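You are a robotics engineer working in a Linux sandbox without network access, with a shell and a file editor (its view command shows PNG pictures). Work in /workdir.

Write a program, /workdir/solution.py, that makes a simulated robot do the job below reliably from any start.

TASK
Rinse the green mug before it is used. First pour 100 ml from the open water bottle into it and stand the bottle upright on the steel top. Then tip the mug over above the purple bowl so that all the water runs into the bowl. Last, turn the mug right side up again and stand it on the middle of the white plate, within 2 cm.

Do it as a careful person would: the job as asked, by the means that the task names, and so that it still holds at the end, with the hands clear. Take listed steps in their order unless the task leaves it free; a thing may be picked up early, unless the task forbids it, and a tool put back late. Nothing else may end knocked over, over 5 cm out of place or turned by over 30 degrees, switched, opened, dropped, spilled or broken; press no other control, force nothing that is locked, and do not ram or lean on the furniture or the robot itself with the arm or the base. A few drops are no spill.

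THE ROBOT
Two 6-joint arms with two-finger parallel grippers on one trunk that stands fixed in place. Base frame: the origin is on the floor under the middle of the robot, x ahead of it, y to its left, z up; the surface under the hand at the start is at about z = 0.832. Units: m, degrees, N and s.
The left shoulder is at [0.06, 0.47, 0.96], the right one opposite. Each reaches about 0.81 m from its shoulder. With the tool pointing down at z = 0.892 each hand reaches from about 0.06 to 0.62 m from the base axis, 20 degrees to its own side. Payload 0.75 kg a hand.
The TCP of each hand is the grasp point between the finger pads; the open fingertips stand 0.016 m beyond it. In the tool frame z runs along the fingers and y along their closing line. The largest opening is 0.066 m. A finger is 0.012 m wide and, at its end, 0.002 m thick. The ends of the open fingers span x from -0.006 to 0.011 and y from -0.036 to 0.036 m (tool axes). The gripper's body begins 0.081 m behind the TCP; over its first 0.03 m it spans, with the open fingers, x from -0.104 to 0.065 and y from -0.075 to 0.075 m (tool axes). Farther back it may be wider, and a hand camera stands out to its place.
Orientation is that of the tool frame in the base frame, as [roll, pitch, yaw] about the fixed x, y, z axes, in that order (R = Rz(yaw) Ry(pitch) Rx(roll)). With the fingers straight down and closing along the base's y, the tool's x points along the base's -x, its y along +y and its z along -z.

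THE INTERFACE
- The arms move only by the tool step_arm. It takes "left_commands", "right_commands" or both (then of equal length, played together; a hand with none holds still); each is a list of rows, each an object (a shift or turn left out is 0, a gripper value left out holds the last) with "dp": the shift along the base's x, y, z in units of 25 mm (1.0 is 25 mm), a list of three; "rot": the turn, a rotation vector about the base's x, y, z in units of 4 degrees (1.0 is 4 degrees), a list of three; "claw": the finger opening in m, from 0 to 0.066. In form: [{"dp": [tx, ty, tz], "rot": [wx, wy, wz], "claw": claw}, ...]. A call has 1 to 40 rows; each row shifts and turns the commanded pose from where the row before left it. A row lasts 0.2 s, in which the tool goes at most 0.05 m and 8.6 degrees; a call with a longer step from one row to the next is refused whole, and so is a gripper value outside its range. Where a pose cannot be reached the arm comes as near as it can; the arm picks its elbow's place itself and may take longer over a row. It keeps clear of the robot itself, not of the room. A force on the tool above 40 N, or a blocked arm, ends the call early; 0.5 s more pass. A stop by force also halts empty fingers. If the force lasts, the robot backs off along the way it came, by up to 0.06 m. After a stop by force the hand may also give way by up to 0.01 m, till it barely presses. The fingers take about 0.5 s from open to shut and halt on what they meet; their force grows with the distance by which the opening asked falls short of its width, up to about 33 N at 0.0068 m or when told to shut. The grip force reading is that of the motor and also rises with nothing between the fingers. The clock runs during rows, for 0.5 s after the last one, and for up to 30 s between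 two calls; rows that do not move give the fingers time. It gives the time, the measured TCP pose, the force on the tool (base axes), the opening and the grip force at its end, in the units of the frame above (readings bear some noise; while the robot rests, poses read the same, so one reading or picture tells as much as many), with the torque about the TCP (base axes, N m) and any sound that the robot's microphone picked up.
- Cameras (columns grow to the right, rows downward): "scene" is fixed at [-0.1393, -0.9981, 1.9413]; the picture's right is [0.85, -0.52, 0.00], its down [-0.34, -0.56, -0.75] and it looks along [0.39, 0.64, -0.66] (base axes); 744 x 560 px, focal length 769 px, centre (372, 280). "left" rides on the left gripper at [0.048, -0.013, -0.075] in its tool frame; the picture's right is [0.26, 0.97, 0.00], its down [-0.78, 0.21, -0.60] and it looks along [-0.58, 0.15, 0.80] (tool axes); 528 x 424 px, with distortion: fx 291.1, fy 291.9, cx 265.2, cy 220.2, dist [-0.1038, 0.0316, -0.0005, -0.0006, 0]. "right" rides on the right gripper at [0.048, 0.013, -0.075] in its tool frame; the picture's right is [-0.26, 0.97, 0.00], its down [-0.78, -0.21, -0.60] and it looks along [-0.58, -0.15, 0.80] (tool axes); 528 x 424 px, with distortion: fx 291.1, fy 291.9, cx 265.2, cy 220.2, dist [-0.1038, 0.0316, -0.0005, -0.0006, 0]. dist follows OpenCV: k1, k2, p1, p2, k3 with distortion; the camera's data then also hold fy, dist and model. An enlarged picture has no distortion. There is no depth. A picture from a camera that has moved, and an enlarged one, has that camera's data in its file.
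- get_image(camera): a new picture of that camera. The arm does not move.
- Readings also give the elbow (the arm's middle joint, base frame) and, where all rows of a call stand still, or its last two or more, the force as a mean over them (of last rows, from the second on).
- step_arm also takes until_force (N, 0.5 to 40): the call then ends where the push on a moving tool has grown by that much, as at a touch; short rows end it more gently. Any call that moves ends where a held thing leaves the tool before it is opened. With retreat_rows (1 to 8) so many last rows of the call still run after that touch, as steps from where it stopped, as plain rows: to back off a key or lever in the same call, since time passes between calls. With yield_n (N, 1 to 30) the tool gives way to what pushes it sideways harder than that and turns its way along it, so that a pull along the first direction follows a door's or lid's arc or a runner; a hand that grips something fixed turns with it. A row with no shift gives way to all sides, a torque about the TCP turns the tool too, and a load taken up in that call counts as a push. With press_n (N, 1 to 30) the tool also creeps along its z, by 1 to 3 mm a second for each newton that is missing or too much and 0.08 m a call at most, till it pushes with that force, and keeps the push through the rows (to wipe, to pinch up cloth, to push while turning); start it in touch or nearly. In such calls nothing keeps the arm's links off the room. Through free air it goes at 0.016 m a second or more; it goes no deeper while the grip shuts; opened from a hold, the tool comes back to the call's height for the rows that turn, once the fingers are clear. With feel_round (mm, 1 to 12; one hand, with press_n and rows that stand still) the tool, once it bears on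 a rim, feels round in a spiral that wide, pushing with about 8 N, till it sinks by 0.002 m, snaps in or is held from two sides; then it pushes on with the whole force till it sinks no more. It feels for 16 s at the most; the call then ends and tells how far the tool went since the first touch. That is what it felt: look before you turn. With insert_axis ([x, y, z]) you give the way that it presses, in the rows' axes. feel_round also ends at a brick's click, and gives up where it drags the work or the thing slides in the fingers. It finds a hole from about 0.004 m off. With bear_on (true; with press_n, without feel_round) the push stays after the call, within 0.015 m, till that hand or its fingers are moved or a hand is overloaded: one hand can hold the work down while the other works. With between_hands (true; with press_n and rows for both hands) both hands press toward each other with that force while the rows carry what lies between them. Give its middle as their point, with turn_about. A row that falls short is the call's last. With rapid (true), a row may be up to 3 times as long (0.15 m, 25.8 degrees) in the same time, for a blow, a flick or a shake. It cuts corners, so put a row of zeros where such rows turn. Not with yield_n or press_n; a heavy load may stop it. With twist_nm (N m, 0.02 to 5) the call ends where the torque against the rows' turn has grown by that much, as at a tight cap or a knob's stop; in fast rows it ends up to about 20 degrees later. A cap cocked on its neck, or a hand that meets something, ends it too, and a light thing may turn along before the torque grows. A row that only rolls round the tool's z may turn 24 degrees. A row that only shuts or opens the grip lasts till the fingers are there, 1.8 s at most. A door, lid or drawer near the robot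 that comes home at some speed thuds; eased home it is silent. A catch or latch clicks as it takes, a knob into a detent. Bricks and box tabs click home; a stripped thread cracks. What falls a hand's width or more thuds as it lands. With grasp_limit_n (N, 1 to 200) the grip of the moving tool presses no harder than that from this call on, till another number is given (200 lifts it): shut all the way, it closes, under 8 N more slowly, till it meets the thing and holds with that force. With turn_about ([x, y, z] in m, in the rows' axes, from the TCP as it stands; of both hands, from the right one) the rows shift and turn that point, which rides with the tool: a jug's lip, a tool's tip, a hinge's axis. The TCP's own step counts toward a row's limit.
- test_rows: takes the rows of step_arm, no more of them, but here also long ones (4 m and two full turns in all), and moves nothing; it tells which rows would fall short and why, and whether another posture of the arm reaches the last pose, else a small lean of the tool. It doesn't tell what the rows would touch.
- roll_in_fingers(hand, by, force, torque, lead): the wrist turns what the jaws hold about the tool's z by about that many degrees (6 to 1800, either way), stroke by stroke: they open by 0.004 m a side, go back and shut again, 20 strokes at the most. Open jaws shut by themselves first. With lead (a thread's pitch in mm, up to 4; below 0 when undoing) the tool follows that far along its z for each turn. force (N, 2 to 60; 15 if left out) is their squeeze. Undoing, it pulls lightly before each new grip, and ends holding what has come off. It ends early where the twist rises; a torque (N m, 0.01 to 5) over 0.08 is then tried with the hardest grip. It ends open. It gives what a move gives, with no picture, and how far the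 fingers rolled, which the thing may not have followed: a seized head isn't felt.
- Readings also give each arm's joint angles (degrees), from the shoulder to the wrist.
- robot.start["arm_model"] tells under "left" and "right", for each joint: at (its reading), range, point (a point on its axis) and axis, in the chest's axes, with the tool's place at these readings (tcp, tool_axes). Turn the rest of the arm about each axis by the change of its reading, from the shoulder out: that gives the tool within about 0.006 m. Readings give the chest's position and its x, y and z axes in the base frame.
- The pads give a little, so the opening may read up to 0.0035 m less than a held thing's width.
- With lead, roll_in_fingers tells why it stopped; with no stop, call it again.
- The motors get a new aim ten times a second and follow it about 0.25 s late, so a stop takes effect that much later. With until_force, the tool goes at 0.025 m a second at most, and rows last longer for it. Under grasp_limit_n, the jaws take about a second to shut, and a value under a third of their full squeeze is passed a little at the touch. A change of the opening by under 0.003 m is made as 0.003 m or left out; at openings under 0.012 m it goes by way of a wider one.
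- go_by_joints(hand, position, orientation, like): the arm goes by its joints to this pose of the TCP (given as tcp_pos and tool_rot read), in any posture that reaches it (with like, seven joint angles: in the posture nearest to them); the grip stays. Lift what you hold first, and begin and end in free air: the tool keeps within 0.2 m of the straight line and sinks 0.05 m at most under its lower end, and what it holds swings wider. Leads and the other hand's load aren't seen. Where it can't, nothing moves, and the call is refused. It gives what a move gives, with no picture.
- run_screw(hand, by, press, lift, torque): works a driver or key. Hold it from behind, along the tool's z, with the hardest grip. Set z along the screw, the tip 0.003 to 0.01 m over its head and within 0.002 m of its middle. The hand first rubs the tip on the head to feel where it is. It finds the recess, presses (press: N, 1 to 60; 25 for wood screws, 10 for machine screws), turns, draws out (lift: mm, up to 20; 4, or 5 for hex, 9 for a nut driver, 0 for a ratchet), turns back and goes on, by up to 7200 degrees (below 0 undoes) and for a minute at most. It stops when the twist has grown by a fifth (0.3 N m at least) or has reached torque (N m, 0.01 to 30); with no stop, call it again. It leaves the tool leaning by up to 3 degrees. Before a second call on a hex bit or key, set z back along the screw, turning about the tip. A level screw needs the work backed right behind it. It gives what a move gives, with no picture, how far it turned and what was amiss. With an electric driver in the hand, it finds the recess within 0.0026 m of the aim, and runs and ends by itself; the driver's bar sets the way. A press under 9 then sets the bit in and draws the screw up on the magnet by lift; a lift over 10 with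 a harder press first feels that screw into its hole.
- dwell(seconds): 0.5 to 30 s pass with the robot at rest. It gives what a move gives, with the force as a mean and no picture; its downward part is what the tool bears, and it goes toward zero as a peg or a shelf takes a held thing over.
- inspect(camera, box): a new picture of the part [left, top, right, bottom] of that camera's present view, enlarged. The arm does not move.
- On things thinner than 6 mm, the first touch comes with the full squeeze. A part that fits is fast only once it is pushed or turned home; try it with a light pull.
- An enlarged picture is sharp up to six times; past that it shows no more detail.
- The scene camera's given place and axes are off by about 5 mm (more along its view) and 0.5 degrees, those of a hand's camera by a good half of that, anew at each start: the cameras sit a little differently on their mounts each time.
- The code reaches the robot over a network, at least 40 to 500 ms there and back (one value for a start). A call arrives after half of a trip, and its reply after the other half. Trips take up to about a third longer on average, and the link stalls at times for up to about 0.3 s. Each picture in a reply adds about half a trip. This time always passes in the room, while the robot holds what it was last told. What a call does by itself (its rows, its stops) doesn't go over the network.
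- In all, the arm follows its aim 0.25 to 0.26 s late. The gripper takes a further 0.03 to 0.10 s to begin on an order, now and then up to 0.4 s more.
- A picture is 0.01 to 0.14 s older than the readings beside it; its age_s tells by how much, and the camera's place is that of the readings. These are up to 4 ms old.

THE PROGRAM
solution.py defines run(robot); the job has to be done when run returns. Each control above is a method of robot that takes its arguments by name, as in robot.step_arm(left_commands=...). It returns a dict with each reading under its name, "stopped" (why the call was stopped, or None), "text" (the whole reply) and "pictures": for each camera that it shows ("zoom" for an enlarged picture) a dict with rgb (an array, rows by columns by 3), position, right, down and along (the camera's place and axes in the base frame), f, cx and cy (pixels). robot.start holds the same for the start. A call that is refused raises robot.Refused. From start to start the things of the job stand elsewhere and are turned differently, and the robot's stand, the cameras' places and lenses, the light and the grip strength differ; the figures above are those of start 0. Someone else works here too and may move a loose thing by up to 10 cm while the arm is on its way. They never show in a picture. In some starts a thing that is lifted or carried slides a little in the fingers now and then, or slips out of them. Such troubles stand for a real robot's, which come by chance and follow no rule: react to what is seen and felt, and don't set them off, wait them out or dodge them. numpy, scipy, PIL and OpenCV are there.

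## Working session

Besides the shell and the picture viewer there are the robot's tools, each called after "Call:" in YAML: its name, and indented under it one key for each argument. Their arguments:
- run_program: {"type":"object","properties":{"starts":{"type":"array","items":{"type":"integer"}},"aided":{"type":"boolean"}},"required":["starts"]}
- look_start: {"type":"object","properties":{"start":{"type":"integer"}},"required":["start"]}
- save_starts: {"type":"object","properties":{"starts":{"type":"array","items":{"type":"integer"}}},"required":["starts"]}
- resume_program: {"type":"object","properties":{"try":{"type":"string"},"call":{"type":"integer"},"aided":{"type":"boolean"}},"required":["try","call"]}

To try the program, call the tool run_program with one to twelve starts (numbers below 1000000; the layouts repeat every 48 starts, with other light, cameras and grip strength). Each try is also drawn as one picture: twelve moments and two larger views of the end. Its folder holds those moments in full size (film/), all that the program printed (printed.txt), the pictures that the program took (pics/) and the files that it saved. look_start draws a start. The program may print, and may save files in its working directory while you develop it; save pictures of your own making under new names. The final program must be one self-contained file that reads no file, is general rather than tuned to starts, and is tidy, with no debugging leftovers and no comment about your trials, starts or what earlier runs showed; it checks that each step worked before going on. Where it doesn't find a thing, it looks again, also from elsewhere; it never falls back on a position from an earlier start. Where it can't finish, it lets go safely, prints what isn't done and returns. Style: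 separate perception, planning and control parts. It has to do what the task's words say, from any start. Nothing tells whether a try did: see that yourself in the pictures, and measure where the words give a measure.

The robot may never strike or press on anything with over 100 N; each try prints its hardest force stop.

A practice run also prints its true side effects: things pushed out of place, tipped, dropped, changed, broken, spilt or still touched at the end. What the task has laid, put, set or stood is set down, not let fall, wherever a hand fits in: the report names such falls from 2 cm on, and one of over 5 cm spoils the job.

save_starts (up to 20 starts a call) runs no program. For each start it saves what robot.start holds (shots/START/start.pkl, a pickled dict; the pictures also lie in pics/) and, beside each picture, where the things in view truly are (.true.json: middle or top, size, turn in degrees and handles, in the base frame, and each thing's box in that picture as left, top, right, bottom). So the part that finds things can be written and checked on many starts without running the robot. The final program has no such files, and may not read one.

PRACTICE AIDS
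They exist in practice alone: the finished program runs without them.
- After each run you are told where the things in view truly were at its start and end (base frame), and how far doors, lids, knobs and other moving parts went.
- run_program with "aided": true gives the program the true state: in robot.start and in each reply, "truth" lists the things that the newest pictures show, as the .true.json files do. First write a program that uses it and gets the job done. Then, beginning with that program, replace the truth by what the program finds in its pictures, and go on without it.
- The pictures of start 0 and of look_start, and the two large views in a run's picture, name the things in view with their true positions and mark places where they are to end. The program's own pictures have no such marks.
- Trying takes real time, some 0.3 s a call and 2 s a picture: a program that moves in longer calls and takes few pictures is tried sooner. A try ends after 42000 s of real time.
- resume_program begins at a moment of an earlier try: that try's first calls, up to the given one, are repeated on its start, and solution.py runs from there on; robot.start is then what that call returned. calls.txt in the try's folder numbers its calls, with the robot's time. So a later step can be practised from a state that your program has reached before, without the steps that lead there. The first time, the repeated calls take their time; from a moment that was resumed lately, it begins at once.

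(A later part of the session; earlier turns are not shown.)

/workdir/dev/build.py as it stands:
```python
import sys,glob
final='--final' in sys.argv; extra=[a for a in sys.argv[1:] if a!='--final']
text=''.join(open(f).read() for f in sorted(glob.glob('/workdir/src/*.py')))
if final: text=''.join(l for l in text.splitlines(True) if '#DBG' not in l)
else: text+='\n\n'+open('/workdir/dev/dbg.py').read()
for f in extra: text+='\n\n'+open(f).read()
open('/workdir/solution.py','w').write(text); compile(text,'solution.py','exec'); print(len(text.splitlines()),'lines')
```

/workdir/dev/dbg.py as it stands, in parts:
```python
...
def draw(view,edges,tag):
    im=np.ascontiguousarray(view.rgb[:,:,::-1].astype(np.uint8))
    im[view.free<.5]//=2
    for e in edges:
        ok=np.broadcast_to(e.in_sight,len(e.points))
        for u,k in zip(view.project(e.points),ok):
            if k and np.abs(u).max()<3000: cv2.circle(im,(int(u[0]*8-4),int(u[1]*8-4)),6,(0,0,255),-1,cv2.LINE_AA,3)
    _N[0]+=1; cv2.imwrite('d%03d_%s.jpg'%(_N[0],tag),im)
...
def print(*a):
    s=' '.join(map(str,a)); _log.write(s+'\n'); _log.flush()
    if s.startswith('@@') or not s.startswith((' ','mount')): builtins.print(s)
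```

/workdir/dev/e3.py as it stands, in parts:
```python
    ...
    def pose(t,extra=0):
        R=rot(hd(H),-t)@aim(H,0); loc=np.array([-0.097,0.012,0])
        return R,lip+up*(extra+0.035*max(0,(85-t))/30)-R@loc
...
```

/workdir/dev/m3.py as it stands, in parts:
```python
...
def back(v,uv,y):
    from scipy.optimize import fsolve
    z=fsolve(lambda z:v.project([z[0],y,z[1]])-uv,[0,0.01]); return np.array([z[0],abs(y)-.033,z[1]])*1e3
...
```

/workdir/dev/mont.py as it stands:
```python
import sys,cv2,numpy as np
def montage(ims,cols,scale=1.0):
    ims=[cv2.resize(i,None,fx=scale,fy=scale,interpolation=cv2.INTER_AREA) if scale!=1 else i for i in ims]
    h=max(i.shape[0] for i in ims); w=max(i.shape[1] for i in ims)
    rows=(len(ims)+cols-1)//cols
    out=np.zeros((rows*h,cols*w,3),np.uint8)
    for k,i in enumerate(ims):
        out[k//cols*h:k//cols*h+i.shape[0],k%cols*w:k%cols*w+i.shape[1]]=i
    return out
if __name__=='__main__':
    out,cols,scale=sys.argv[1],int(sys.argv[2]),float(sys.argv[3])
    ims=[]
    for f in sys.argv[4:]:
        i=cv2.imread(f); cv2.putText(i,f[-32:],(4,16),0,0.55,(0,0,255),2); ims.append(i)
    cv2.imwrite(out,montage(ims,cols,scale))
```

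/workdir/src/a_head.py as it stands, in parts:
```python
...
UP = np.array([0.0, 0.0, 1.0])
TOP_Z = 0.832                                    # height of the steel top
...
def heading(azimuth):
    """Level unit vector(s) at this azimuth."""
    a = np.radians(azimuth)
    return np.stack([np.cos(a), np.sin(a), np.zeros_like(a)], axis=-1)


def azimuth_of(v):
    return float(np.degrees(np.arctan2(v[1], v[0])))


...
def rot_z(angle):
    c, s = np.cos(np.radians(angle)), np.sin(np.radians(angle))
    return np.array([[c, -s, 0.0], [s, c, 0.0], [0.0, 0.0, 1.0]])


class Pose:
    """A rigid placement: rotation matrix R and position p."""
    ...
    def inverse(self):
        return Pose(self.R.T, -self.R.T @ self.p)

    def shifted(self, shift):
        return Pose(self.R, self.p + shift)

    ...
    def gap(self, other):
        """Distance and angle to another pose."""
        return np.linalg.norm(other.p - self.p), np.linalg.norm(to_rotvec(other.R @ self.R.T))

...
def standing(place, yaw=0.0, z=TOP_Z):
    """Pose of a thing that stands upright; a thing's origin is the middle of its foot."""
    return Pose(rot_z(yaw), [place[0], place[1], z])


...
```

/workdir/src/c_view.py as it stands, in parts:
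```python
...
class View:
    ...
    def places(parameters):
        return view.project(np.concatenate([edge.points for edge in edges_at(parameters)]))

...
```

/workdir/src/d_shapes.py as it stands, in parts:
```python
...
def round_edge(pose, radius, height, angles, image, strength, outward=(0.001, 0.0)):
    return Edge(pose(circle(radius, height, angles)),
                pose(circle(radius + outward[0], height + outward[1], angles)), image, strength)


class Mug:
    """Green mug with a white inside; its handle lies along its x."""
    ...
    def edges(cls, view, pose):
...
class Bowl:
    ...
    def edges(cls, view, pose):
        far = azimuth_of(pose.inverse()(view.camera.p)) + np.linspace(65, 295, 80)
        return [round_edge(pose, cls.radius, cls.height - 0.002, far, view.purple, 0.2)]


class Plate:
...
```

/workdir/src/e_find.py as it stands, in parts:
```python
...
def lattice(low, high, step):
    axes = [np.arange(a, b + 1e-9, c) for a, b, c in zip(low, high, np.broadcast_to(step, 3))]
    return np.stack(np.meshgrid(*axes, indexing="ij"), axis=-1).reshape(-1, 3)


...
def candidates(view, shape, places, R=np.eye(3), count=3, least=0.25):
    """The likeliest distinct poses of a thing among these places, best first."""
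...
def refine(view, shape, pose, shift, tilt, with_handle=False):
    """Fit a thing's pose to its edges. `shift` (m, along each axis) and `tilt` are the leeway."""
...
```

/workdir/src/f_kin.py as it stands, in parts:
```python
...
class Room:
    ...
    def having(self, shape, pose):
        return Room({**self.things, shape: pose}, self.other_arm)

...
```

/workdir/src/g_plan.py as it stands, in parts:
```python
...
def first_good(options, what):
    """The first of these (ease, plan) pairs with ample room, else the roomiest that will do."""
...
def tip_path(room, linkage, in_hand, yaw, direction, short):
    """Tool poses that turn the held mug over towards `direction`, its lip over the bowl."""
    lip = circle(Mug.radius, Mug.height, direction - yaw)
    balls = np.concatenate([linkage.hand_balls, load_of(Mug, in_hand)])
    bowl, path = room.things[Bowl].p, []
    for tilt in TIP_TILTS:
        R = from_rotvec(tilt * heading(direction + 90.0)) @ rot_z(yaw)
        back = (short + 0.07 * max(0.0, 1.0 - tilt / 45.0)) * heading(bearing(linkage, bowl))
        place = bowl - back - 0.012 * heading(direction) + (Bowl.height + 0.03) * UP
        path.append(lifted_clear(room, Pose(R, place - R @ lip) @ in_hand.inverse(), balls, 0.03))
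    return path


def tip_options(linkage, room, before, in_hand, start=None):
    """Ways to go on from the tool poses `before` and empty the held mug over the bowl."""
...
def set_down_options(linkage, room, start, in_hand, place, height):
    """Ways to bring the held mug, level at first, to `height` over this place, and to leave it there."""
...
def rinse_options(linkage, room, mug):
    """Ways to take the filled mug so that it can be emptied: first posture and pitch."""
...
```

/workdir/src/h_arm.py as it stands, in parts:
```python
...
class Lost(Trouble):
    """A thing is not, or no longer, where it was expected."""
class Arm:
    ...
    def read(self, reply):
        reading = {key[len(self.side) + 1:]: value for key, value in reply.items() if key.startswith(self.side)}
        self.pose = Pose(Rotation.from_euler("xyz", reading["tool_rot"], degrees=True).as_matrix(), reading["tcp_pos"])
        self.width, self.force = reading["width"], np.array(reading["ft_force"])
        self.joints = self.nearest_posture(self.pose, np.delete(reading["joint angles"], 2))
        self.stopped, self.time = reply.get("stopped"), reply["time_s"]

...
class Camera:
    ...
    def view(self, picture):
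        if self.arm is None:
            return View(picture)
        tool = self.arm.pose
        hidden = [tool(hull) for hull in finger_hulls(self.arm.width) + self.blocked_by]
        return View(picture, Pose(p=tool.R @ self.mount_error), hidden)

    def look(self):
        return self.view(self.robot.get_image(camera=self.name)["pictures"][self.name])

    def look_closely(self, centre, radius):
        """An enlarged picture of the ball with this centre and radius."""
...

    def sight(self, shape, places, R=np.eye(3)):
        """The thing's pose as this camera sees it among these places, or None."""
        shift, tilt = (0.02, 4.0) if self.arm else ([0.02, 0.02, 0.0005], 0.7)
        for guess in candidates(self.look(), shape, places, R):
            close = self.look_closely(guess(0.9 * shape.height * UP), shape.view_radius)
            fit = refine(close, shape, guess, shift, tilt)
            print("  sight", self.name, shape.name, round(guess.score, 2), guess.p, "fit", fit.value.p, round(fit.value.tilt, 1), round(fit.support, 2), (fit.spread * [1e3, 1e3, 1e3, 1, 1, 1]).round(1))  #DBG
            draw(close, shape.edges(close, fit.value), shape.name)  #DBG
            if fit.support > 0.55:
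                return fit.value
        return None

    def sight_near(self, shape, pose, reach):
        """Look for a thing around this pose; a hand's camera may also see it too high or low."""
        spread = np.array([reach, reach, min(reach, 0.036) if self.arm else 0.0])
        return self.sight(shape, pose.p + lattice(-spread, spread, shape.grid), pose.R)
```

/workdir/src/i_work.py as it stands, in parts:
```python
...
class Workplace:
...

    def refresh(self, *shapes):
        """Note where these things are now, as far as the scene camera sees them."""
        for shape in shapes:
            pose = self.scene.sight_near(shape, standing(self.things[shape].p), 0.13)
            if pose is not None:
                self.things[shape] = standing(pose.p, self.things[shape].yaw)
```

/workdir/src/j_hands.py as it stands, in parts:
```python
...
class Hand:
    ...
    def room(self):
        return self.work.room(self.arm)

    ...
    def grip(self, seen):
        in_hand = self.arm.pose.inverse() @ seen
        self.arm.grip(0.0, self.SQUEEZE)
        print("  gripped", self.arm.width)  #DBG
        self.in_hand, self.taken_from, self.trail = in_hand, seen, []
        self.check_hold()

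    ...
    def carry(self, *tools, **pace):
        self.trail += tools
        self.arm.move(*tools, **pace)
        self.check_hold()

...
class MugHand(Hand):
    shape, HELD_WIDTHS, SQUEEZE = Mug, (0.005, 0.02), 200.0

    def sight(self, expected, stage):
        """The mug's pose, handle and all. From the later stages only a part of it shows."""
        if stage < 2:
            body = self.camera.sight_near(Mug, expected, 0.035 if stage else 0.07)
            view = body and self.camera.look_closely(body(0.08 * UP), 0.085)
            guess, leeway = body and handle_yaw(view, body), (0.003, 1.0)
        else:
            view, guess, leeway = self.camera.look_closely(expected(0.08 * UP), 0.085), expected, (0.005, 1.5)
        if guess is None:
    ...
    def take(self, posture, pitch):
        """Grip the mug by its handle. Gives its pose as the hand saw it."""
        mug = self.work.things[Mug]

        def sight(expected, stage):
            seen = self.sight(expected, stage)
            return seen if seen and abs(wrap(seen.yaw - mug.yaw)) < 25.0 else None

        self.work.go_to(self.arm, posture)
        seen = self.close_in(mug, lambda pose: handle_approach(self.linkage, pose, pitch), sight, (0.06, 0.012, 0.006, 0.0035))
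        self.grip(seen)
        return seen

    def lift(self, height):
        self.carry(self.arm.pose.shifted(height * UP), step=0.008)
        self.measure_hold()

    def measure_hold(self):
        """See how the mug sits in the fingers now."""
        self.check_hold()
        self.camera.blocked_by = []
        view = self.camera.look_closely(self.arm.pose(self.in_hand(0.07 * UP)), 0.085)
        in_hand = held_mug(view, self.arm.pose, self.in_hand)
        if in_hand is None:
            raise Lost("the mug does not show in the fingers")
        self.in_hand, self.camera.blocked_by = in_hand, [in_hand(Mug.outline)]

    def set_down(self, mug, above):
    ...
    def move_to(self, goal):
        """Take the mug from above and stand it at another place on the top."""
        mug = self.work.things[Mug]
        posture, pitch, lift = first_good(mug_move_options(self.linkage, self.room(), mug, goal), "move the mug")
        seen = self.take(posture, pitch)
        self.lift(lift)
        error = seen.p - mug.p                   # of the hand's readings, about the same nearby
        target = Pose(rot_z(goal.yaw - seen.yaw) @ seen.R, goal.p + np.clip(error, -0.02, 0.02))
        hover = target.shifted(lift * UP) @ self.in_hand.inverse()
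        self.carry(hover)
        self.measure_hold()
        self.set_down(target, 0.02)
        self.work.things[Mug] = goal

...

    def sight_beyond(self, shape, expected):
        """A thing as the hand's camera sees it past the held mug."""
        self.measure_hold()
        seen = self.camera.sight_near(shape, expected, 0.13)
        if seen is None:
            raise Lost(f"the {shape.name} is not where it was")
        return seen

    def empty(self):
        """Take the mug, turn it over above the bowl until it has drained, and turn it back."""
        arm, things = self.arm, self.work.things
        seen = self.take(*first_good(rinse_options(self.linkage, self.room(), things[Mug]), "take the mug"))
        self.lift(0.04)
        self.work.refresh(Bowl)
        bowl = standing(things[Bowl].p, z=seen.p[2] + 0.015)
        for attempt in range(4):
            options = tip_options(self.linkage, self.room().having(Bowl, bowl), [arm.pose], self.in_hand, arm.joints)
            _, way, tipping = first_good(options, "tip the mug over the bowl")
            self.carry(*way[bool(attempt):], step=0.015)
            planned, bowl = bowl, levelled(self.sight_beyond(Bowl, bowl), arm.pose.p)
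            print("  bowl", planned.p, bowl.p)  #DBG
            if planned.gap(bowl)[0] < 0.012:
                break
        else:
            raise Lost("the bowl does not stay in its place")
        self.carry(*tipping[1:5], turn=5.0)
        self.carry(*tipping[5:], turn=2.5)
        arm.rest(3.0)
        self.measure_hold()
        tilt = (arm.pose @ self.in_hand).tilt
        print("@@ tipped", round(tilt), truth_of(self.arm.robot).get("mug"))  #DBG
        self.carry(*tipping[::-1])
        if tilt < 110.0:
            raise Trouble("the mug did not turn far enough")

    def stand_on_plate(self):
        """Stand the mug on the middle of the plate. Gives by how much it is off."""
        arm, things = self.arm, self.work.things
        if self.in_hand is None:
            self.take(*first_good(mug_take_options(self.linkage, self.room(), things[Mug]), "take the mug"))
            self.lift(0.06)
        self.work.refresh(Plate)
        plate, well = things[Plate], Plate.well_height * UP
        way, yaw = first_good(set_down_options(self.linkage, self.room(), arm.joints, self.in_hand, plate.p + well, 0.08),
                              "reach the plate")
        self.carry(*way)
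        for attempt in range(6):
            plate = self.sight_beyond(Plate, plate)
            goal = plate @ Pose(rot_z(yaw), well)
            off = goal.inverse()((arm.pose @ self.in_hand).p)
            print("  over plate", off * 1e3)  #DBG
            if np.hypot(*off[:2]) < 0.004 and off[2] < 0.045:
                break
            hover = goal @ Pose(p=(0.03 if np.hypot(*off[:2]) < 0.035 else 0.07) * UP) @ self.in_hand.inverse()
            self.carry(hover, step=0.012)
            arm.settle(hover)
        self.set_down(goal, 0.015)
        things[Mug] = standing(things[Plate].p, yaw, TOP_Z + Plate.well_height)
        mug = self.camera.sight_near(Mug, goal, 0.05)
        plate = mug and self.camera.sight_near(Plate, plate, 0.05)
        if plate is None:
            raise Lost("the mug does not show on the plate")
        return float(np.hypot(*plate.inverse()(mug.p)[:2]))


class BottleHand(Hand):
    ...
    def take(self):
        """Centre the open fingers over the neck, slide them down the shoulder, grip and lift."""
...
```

View /tmp/m.jpg

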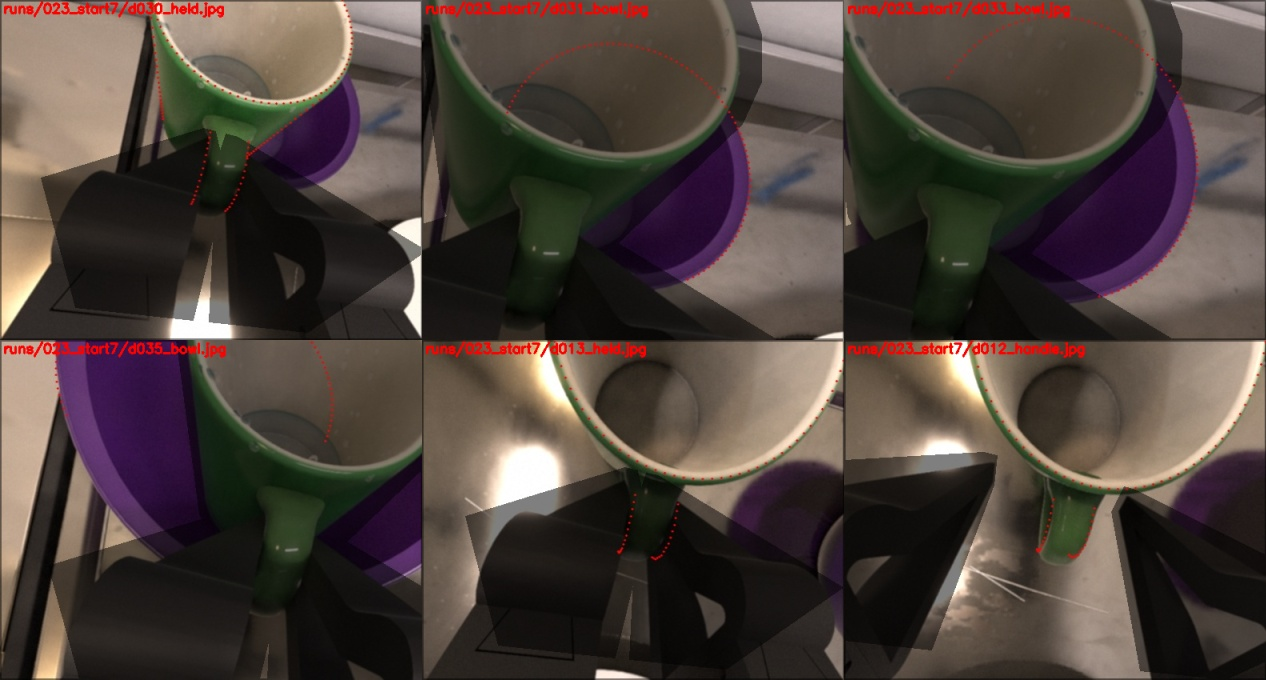

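```bash
cd /workdir && python3 - <<'E'
s=open('src/d_shapes.py').read()
s=s.replace('''        far = azimuth_of(pose.inverse()(view.camera.p)) + np.linspace(65, 295, 80)
        return [round_edge(pose, cls.radius, cls.height - 0.002, far, view.purple, 0.2)]''',
'''        """The rim, wherever the outer wall does not show beside it."""
        eye, around = pose.inverse()(view.camera.p) - cls.height * UP, np.arange(0.0, 360.0, 3.0)
        rim = round_edge(pose, cls.radius, cls.height - 0.002, around, view.purple, 0.2)
        return [rim._replace(in_sight=heading(around) @ eye - cls.radius < 0.4 * eye[2])]''')
open('src/d_shapes.py','w').write(s)

s=open('src/h_arm.py').read()
i=s.index("    def sight(self, shape, places")
s=s[:i]+'''    def sight(self, shape, places, R=np.eye(3)):
        """The thing's pose as this camera sees it among these places, or None.

        Places that all lie at one height tell that the height is known."""
        level = np.ptp(places[:, 2]) == 0.0
        shift, tilt = ([0.02, 0.02, 0.003 if level else 0.02], 4.0) if self.arm else ([0.02, 0.02, 0.0005], 0.7)
        for guess in candidates(self.look(), shape, places, R):
            close = self.look_closely(guess(0.9 * shape.height * UP), shape.view_radius)
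            fit = refine(close, shape, guess, shift, tilt)
            print("  sight", self.name, shape.name, round(guess.score, 2), guess.p, "fit", fit.value.p, round(fit.value.tilt, 1), round(fit.support, 2), (fit.spread * [1e3, 1e3, 1e3, 1, 1, 1]).round(1))  #DBG
            draw(close, shape.edges(close, fit.value), shape.name)  #DBG
            if fit.support > 0.55 and fit.spread[:3].max() < 0.006:
                return fit.value
        return None

    def sight_near(self, shape, pose, reach, rise=0.03):
        """Look for a thing around this pose; a hand's camera may see it too high or low by `rise`."""
        spread = np.array([reach, reach, rise if self.arm else 0.0])
        return self.sight(shape, pose.p + lattice(-spread, spread, shape.grid), pose.R)
'''
open('src/h_arm.py','w').write(s)

s=open('src/j_hands.py').read()
i=s.index("    def sight_beyond"); k=s.index("        self.carry(*tipping[1:5]")
s=s[:i]+'''    def bowl_now(self):
        """Where the bowl stands in this arm's readings, by the scene camera or else past the held mug."""
        known = self.work.things[Bowl].shifted(self.error)
        if self.work.refresh(Bowl):
            return self.work.things[Bowl].shifted(self.error)
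        seen = self.camera.sight_near(Bowl, known, 0.13, rise=0.0)
        return seen and standing(seen(Bowl.height * UP), z=known.p[2])

    def empty(self):
        """Take the mug, turn it over above the bowl until it has drained, and turn it back."""
        arm, things = self.arm, self.work.things
        self.work.refresh(Mug)
        self.take(*first_good(rinse_options(self.linkage, self.room(), things[Mug]), "take the mug"))
        self.lift(0.04)
        bowl = self.bowl_now() or things[Bowl].shifted(self.error)
        for attempt in range(4):
            options = tip_options(self.linkage, self.room().having(Bowl, bowl), [arm.pose], self.in_hand, arm.joints)
            _, way, tipping = first_good(options, "tip the mug over the bowl")
            self.carry(*way, step=0.015)
            swing = self.measure_hold()
            planned, bowl = bowl, self.bowl_now()
            if bowl is None:
                raise Lost("the bowl is not where it was")
            print("  bowl", planned.p, bowl.p, swing)  #DBG
            if planned.gap(bowl)[0] < 0.02 and swing < 0.008:
                break
        else:
            raise Lost("the bowl or the mug does not stay in its place")
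'''+s[k:]
s=s.replace('''        """See how the mug sits in the fingers now."""''','''        """See how the mug sits in the fingers now. Gives how far its foot has shifted."""''')
s=s.replace('''        self.in_hand, self.camera.blocked_by = in_hand, [in_hand(Mug.outline)]
''','''        before, self.in_hand, self.camera.blocked_by = self.in_hand, in_hand, [in_hand(Mug.outline)]
        return before.gap(in_hand)[0]
''')
s=s.replace('''        """Grip the mug by its handle. Gives its pose as the hand saw it."""''','''        """Grip the mug by its handle."""''')
s=s.replace('''        self.grip(seen)
        return seen
''','''        self.error = np.clip(seen.p - mug.p, -0.02, 0.02)
        self.grip(seen)
''')
s=s.replace('''        seen = self.take(posture, pitch)
        self.lift(lift)
        error = seen.p - mug.p                   # of the hand's readings, about the same nearby
        target = Pose(rot_z(goal.yaw - seen.yaw) @ seen.R, goal.p + np.clip(error, -0.02, 0.02))
''','''        self.take(posture, pitch)
        self.lift(lift)
        target = Pose(rot_z(goal.yaw - self.taken_from.yaw) @ self.taken_from.R, goal.p + self.error)
''')
s=s.replace('''    shape, HELD_WIDTHS, SQUEEZE = Mug, (0.005, 0.02), 200.0
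''','''    shape, HELD_WIDTHS, SQUEEZE = Mug, (0.005, 0.02), 200.0
    error = np.zeros(3)                          # of the arm's readings, as last found at the mug
''')
i=s.index("        plate, well = things[Plate]"); k=s.index("            goal = plate @ Pose(rot_z(yaw), well)")
s=s[:i]+'''        plate, well = things[Plate].shifted(self.error), Plate.well_height * UP
        way, yaw = first_good(set_down_options(self.linkage, self.room(), arm.joints, self.in_hand, plate.p + well, 0.08),
                              "reach the plate")
        self.carry(*way)
        for attempt in range(6):
            self.measure_hold()
            plate = self.camera.sight_near(Plate, plate, 0.13, rise=0.015)
            if plate is None or abs(plate.p[2] - TOP_Z) > 0.04:
                raise Lost("the plate is not where it was")
'''+s[k:]
open('src/j_hands.py','w').write(s)

s=open('src/i_work.py').read()
i=s.index("    def refresh")
s=s[:i]+'''    def refresh(self, *shapes):
        """Note where these things are now, as far as the scene camera sees them. Tells if it saw all."""
        seen = {shape: self.scene.sight_near(shape, standing(self.things[shape].p), 0.13) for shape in shapes}
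        self.things.update({shape: standing(pose.p, self.things[shape].yaw) for shape, pose in seen.items() if pose})
        return all(seen.values())
'''
open('src/i_work.py','w').write(s)
s=open('src/g_plan.py').read()
s=s.replace("place = bowl - back - 0.012 * heading(direction)","place = bowl - back - 0.018 * heading(direction)")
open('src/g_plan.py','w').write(s)
E
python3 dev/build.py
```

```text
1761 lines
```

Call:
run_program:
  starts: [7]
  aided: true

```text
start 7: the program ran to its end; ended at 390 s after 374 calls; force stops 0; side effects: none; picture: runs/024_start7/film.png
truly, at the start (base frame, m): sparkling water bottle middle [0.439, -0.342, 0.938], turned 85.0 degrees; mug middle [0.449, 0.295, 0.879], turned -90.0 degrees; steel draining top top [0.54, -0.01, 0.832], turned -90.0 degrees; purple mixing bowl middle [0.723, 0.259, 0.879], turned 9.0 degrees; dinner plate middle [0.468, -0.03, 0.844], turned -90.0 degrees; lid middle [0.48, -0.25, 0.838], turned -90.0 degrees
truly, at the end (base frame, m): sparkling water bottle middle [0.441, -0.343, 0.938], turned 76.0 degrees; mug middle [0.31, 0.147, 0.879], turned 165.0 degrees; steel draining top top [0.54, -0.01, 0.832], turned -90.0 degrees; purple mixing bowl middle [0.723, 0.259, 0.879], turned 9.0 degrees; dinner plate middle [0.468, -0.03, 0.844], turned -90.0 degrees; lid middle [0.48, -0.25, 0.838], turned -90.0 degrees
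truly, parts that move: tap spout turns from 0 (shut) to -50 (open) degrees: 0 at the start, 0 to 0 on the way, 0 at the end
@@ measured 98.6 0.155 31.76
@@ tipped 140 {'name': 'mug', 'centre': [0.685, 0.263, 1.088], 'size': [0.116, 0.078, 0.095], 'yaw': 170.0, 'tilt': 140, 'foot_top_z': [1.023, 1.153], 'handles': [[0.632, 0.268, 1.079]]}
Trouble while trying to stand the mug on the plate: the plate is not where it was
Trouble while trying to stand the mug on the plate: the plate is not where it was
Trouble while trying to stand the mug on the plate: the plate is not where it was
Trouble while trying to stand the mug on the plate: the plate is not where it was
Trouble while trying to stand the mug on the plate: the plate is not where it was
Not done: stand the mug on the plate
```

```bash
cd /workdir && R=runs/024_start7; grep -nE "left plate|over plate|  bowl|Trouble|plan reach" $R/log.txt | cut -c1-170 | head -16; python3 dev/mont.py /tmp/m.jpg 3 0.75 $(ls $R/d*plate.jpg | sed -n '4,9p')
```

```text
148:  bowl [0.7092 0.2752 0.8259] [0.71   0.2747 0.8259] 0.0005123091924740161
152:    plan reach the plate 0.35
154:  sight left plate 0.4 [0.5863 0.0268 0.8109] fit [0.5818 0.0295 0.81  ] 0.1 0.03 [ 9.4  9.9 15.9  3.8  4.   6. ]
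155:  sight left plate 0.26 [0.4183 0.0748 0.8409] fit [0.4199 0.0694 0.8412] 0.4 0.06 [12.2  9.3 15.3  3.7  3.8  6. ]
156:Trouble while trying to stand the mug on the plate: the plate is not where it was
189:    plan reach the plate 0.99
191:  sight left plate 0.41 [0.5854 0.0266 0.8105] fit [0.5812 0.0257 0.8077] 0.3 0.02 [ 9.8  9.8 16.2  3.8  4.   6. ]
192:  sight left plate 0.28 [0.4254 0.0826 0.8255] fit [0.4267 0.0796 0.8255] 0.2 0.07 [12.   9.5 15.   3.7  3.8  6. ]
193:Trouble while trying to stand the mug on the plate: the plate is not where it was
226:    plan reach the plate 1.1
228:  sight left plate 0.39 [0.565 0.023 0.828] fit [0.5703 0.0205 0.8296] 0.2 0.03 [ 9.6  9.4 16.   3.8  4.   6. ]
229:Trouble while trying to stand the mug on the plate: the plate is not where it was
259:    plan reach the plate 1.06
261:  sight left plate 0.39 [0.5648 0.0229 0.828 ] fit [0.5676 0.0219 0.8289] 0.1 0.03 [ 9.3  9.7 16.   3.8  4.   6. ]
262:Trouble while trying to stand the mug on the plate: the plate is not where it was
292:    plan reach the plate 1.05
```

View /tmp/m.jpg

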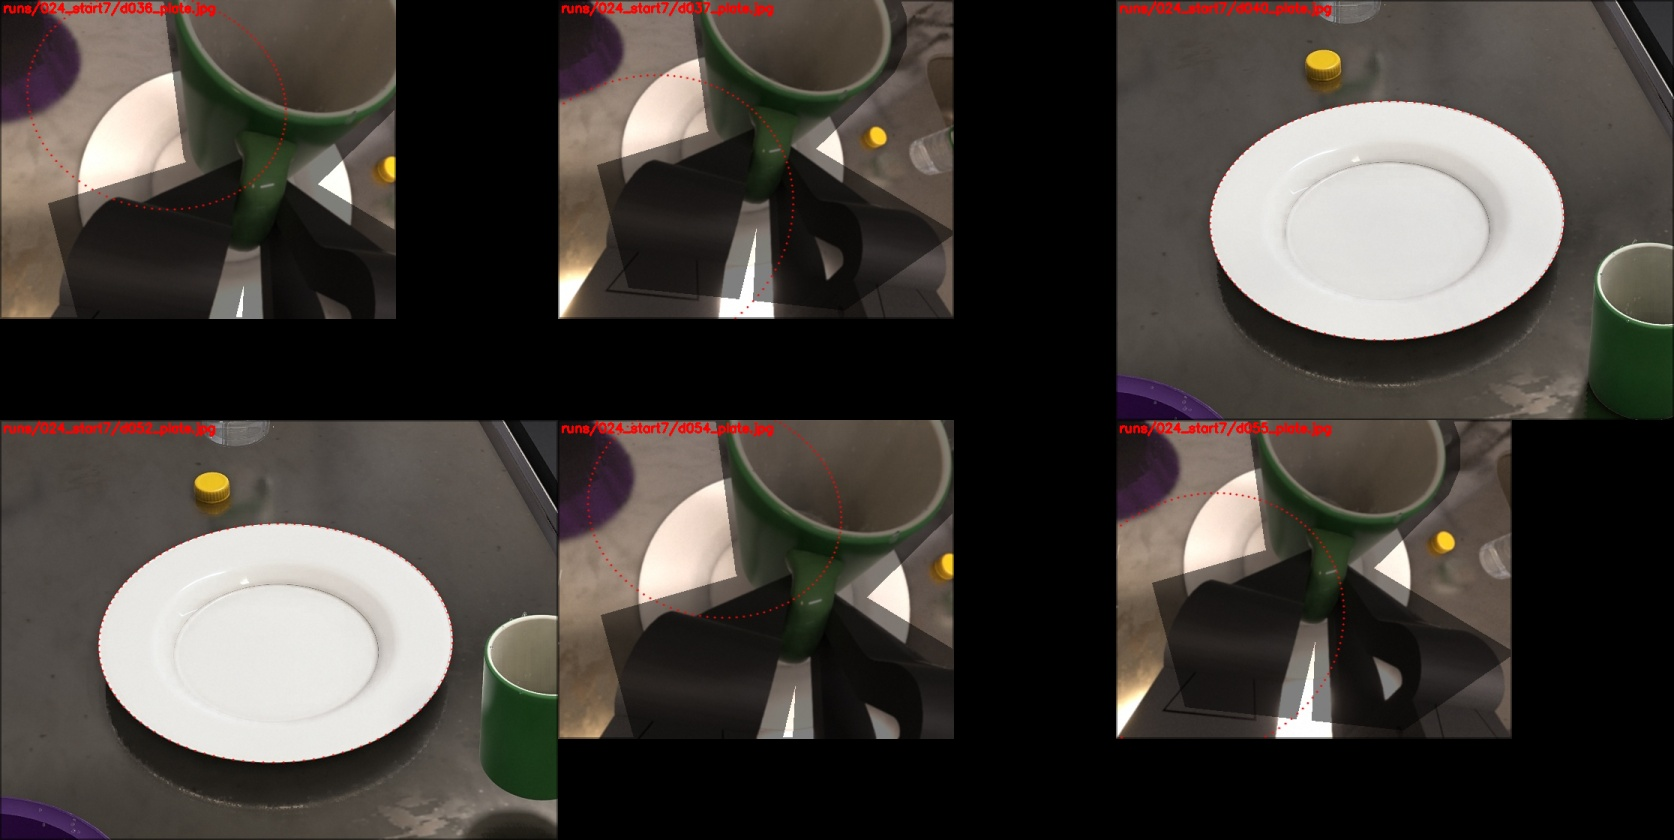

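```bash
cd /workdir && ls && ls src dev runs && wc -l src/*.py && cat src/a_head.py src/c_view.py
```

```text
dev
pics
runs
shots
solution.py
src
start0
dev:
base.py
build.py
dbg.py
e1.py
e2.py
e3.py
e4.py
lib0.py
m1.png
m1.py
m2.png
m2.py
m3.py
mont.py
p1.py
p2.py
p3.py
p4.py
summ.py
t1.py
t2.py
t3.py
t4.py
t5.py
t6.py
tools.py

runs:
002_start1
005_start7
006_start7
007_start7
008_start7
009_start7
010_start7
011_start7
012_start7
013_start7
014_start7
015_start7
016_start7
017_start7
018_start7
019_start0
019_start1
019_start2
019_start3
019_start4
019_start5
020_start1
020_start2
020_start3
020_start5
021_start7
022_start7
023_start7
024_start7

src:
a_head.py
c_view.py
d_shapes.py
e_find.py
f_kin.py
g_plan.py
h_arm.py
i_work.py
j_hands.py
k_pour.py
l_job.py
  119 src/a_head.py
  160 src/c_view.py
  144 src/d_shapes.py
  174 src/e_find.py
  169 src/f_kin.py
  278 src/g_plan.py
  164 src/h_arm.py
   71 src/i_work.py
  259 src/j_hands.py
  129 src/k_pour.py
   73 src/l_job.py
 1740 total
"""Rinse the green mug: pour 100 ml from the bottle into it, empty it into the purple
bowl and stand it on the middle of the white plate.

The file has four parts: geometry and models, perception, planning, and control.
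Lengths are in metres and angles in degrees, in the robot's base frame.
"""
from collections import namedtuple
from functools import cached_property, partial

import cv2
import numpy as np
from scipy.spatial.transform import Rotation

# ======================================================================================
# Geometry and models
# ======================================================================================

UP = np.array([0.0, 0.0, 1.0])
TOP_Z = 0.832                                    # height of the steel top


def unit(v):
    return v / np.linalg.norm(v, axis=-1, keepdims=True)


def heading(azimuth):
    """Level unit vector(s) at this azimuth."""
    a = np.radians(azimuth)
    return np.stack([np.cos(a), np.sin(a), np.zeros_like(a)], axis=-1)


def azimuth_of(v):
    return float(np.degrees(np.arctan2(v[1], v[0])))


def wrap(angle):
    return (angle + 180.0) % 360.0 - 180.0


def level_distance(a, b):
    return float(np.hypot(a[0] - b[0], a[1] - b[1]))


def from_rotvec(vector):
    return cv2.Rodrigues(np.radians(np.asarray(vector, float)))[0]


def to_rotvec(matrix):
    return Rotation.from_matrix(matrix).as_rotvec(degrees=True)


def rot_y(angle):
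    c, s = np.cos(np.radians(angle)), np.sin(np.radians(angle))
    return np.array([[c, 0.0, s], [0.0, 1.0, 0.0], [-s, 0.0, c]])


def rot_z(angle):
    c, s = np.cos(np.radians(angle)), np.sin(np.radians(angle))
    return np.array([[c, -s, 0.0], [s, c, 0.0], [0.0, 0.0, 1.0]])


class Pose:
    """A rigid placement: rotation matrix R and position p."""

    def __init__(self, R=np.eye(3), p=(0.0, 0.0, 0.0)):
        self.R, self.p = np.asarray(R, float), np.asarray(p, float)

    def __matmul__(self, other):
        return Pose(self.R @ other.R, self.R @ other.p + self.p)

    def __call__(self, points):
        return np.asarray(points, float) @ self.R.T + self.p

    def inverse(self):
        return Pose(self.R.T, -self.R.T @ self.p)

    def shifted(self, shift):
        return Pose(self.R, self.p + shift)

    def turned(self, rotvec, pivot):
        turn = from_rotvec(rotvec)
        return Pose(turn @ self.R, pivot + turn @ (self.p - pivot))

    def toward(self, other, share):
        turn = from_rotvec(share * to_rotvec(other.R @ self.R.T))
        return Pose(turn @ self.R, self.p + share * (other.p - self.p))

    def gap(self, other):
        """Distance and angle to another pose."""
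        return np.linalg.norm(other.p - self.p), np.linalg.norm(to_rotvec(other.R @ self.R.T))

    @property
    def axis(self):
        return self.R[:, 2]

    @property
    def tilt(self):
        return float(np.degrees(np.arccos(np.clip(self.R[2, 2], -1.0, 1.0))))

    @property
    def yaw(self):
        return azimuth_of(self.R[:, 0])


def standing(place, yaw=0.0, z=TOP_Z):
    """Pose of a thing that stands upright; a thing's origin is the middle of its foot."""
    return Pose(rot_z(yaw), [place[0], place[1], z])


def circle(radius, height, angles):
    return radius * heading(np.asarray(angles, float)) + height * UP


def euler_of(R):
    """Roll, pitch and yaw, also where the tool's x is upright."""
    pitch = np.degrees(np.arctan2(-R[2, 0], np.hypot(R[0, 0], R[1, 0])))
    yaw = azimuth_of(R[:, 0])
    rest = (rot_z(yaw) @ rot_y(pitch)).T @ R
    return [float(np.degrees(np.arctan2(rest[2, 1], rest[1, 1]))), float(pitch), yaw]

# ======================================================================================
# Perception: pictures and edge fitting
# ======================================================================================

class View:
    """One picture with its camera, and the colour maps that the finders use."""

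    def __init__(self, picture, correction=Pose(), hidden=()):
        self.rgb = np.asarray(picture["rgb"], np.float32)
        axes = np.column_stack([picture["right"], picture["down"], picture["along"]])
        self.camera = correction @ Pose(Rotation.from_matrix(axes).as_matrix(), picture["position"])
        self.focal = np.array([picture["f"], picture.get("fy", picture["f"])], float)
        self.centre = np.array([picture["cx"], picture["cy"]], float)
        self.distortion = picture.get("dist")
        self.size = np.array(self.rgb.shape[1::-1])
        self.hidden = hidden                     # point sets whose hulls block the sight

    def project(self, points):
        local = (np.asarray(points, float) - self.camera.p) @ self.camera.R
        xy = local[..., :2] / np.maximum(local[..., 2:], 1e-3)
        if self.distortion is not None:
            k1, k2, p1, p2, _ = self.distortion
            x, y = xy[..., 0], xy[..., 1]
            r2 = np.minimum(x * x + y * y, 2.0)
            tangential = np.stack([2 * p1 * x * y + p2 * (r2 + 2 * x * x),
                                   2 * p2 * x * y + p1 * (r2 + 2 * y * y)], axis=-1)
            xy = xy * (1 + k1 * r2 + k2 * r2 * r2)[..., None] + np.clip(tangential, -0.01, 0.01)
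        return self.centre + self.focal * xy

    def pixels_per_metre(self, point):
        return self.focal[0] / max((point - self.camera.p) @ self.camera.axis, 0.02)

    def sample(self, image, uv):
        """Values of a map at picture places of any array shape."""
        flat = np.clip(uv, -10, 2000).reshape(-1, 2).astype(np.float32) - 0.5
        padded = np.pad(flat, ((0, -len(flat) % 512), (0, 0))).reshape(-1, 512, 2)
        values = cv2.remap(image, padded, None, cv2.INTER_LINEAR, borderMode=cv2.BORDER_REPLICATE)
        return values.reshape(-1, *image.shape[2:])[:len(flat)].reshape(*uv.shape[:-1], *image.shape[2:])

    def shows(self, uv):
        return self.sample(self.free, uv) > 0.5

    @cached_property
    def free(self):
        """1 where the picture shows the room, 0 at its border and behind the robot."""
        free = np.zeros(self.rgb.shape[:2], np.float32)
        free[2:-2, 2:-2] = 1.0
        for points in self.hidden:
            ahead = points[(points - self.camera.p) @ self.camera.axis > 0.005]
            if len(ahead) >= 3:
                hull = cv2.convexHull(np.clip(self.project(ahead), -9000, 9000).astype(np.int32))
                cv2.fillConvexPoly(free, hull, 0.0)
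        return free

    @cached_property
    def smooth(self):
        return cv2.GaussianBlur(self.rgb, (0, 0), 0.8)

    @cached_property
    def log(self):
        return np.log(self.smooth + 10.0)

    @cached_property
    def light(self):
        return self.log.mean(axis=2)

    @cached_property
    def dark(self):
        return -self.light

    @cached_property
    def pale(self):
        return self.mixed(self.smooth, 0.5, 0.0, 0.5)

    @cached_property
    def green(self):
        return self.mixed(self.log, -0.5, 1.0, -0.5)

    @cached_property
    def green_nearby(self):
        return cv2.dilate(self.green, cv2.getStructuringElement(cv2.MORPH_ELLIPSE, (9, 9)))

    @cached_property
    def green_paint(self):
        return self.mixed(self.smooth, -0.5, 1.0, -0.5)

    @cached_property
    def blue(self):
        return self.mixed(self.log, -1.0, 0.0, 1.0)

    @cached_property
    def purple(self):
        return np.clip(np.minimum(self.mixed(self.log, 0.0, -1.0, 1.0), self.mixed(self.log, 2.0, -2.0, 0.0)), -0.1, 0.35)

    @cached_property
    def yellow(self):
        return np.minimum(self.mixed(self.log, 0.0, 1.0, -1.0), self.mixed(self.log, 1.0, 0.0, -1.0))

    @cached_property
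    def yellow_paint(self):
        return np.minimum(self.mixed(self.smooth, 0.0, 1.0, -1.0), self.mixed(self.smooth, 1.0, 0.0, -1.0))

    @staticmethod
    def mixed(image, *weights):
        return image @ np.array(weights, np.float32)


Edge = namedtuple("Edge", "points outward image strength in_sight", defaults=[True])
Edge.__doc__ = """Model points on an edge, points just outside it, the map in which the value falls
on the way out, the fall that counts as a full edge, and which of the points can be seen."""

Fit = namedtuple("Fit", "value support spread")
Fit.__doc__ = """A fitted value, the share of the expected edge that was found on it, and the
standard deviations of the fitted parameters."""


def edge_offsets(view, edge, reach):
    """For each point of an edge: its place, the normal, the offset to the best fall, its weight."""
    uv = view.project(edge.points)
    along = np.gradient(uv, axis=0)
    normal = unit(np.stack([along[:, 1], -along[:, 0]], axis=1) + 1e-9)
    normal *= np.where(np.sum(normal * (view.project(edge.outward) - uv), axis=1) < 0, -1.0, 1.0)[:, None]
    steps = np.arange(-np.ceil(reach) - 2, np.ceil(reach) + 2.1, 0.5)
    profile = view.sample(edge.image, uv[:, None] + steps[:, None] * normal[:, None])
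    fall = (profile[:, :-6] - profile[:, 6:]) / edge.strength
    steps = steps[3:-3]
    best = np.argmax((np.minimum(fall, 1.0) + 0.2 * fall)[:, 1:-1] * (1 - 0.3 * (steps[1:-1] / steps[-1]) ** 2), axis=1) + 1
    before, peak, after = (fall[np.arange(len(uv)), best + k] for k in (-1, 0, 1))
    offset = steps[best] + 0.5 * np.clip(0.5 * (before - after) / np.minimum(before - 2 * peak + after, -1e-6), -1, 1)
    seen = view.shows(uv) & view.shows(uv + offset[:, None] * normal) & edge.in_sight
    return uv, normal, offset, np.clip(1.5 * peak - 0.5, 0.0, 1.0) * seen, seen


def fit_edges(view, edges_at, start, sigma, reaches, noise=0.6):
    """Adjust parameters until the edges `edges_at(parameters)` lie on those of the picture.

    `sigma` tells how far each parameter may be from `start`, `reaches` how many pixels are
    searched in each round.
    """
    start, sigma = np.asarray(start, float), np.asarray(sigma, float)
    x = start.copy()

    def places(parameters):
        return view.project(np.concatenate([edge.points for edge in edges_at(parameters)]))

    for reach in reaches:
        found = [edge_offsets(view, edge, reach) for edge in edges_at(x)]
        uv, normal, offset, weight, seen = (np.concatenate(part) for part in zip(*found))
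        jacobian = np.stack([np.sum((places(x + 0.01 * step) - uv) * normal, axis=1) / 0.01
                             for step in np.diag(sigma)], axis=1)
        change = np.zeros(len(x))
        for width in np.geomspace(max(reach, 1.5), max(0.25 * reach, 1.2), 6):
            trust = weight / (1 + ((offset - jacobian @ change) / width) ** 2) ** 2 / (4 * noise ** 2)
            information = jacobian.T @ (jacobian * trust[:, None]) + np.eye(len(x))
            change = np.linalg.solve(information, jacobian.T @ (trust * offset) - (x - start) / sigma)
        x = x + change * sigma
    on_edge = weight * (np.abs(offset - jacobian @ change) < 3 * noise)
    support = on_edge.sum() / max(seen.sum(), 0.35 * len(seen))
    return Fit(x, float(support), sigma * np.sqrt(np.diag(np.linalg.inv(information))))
```

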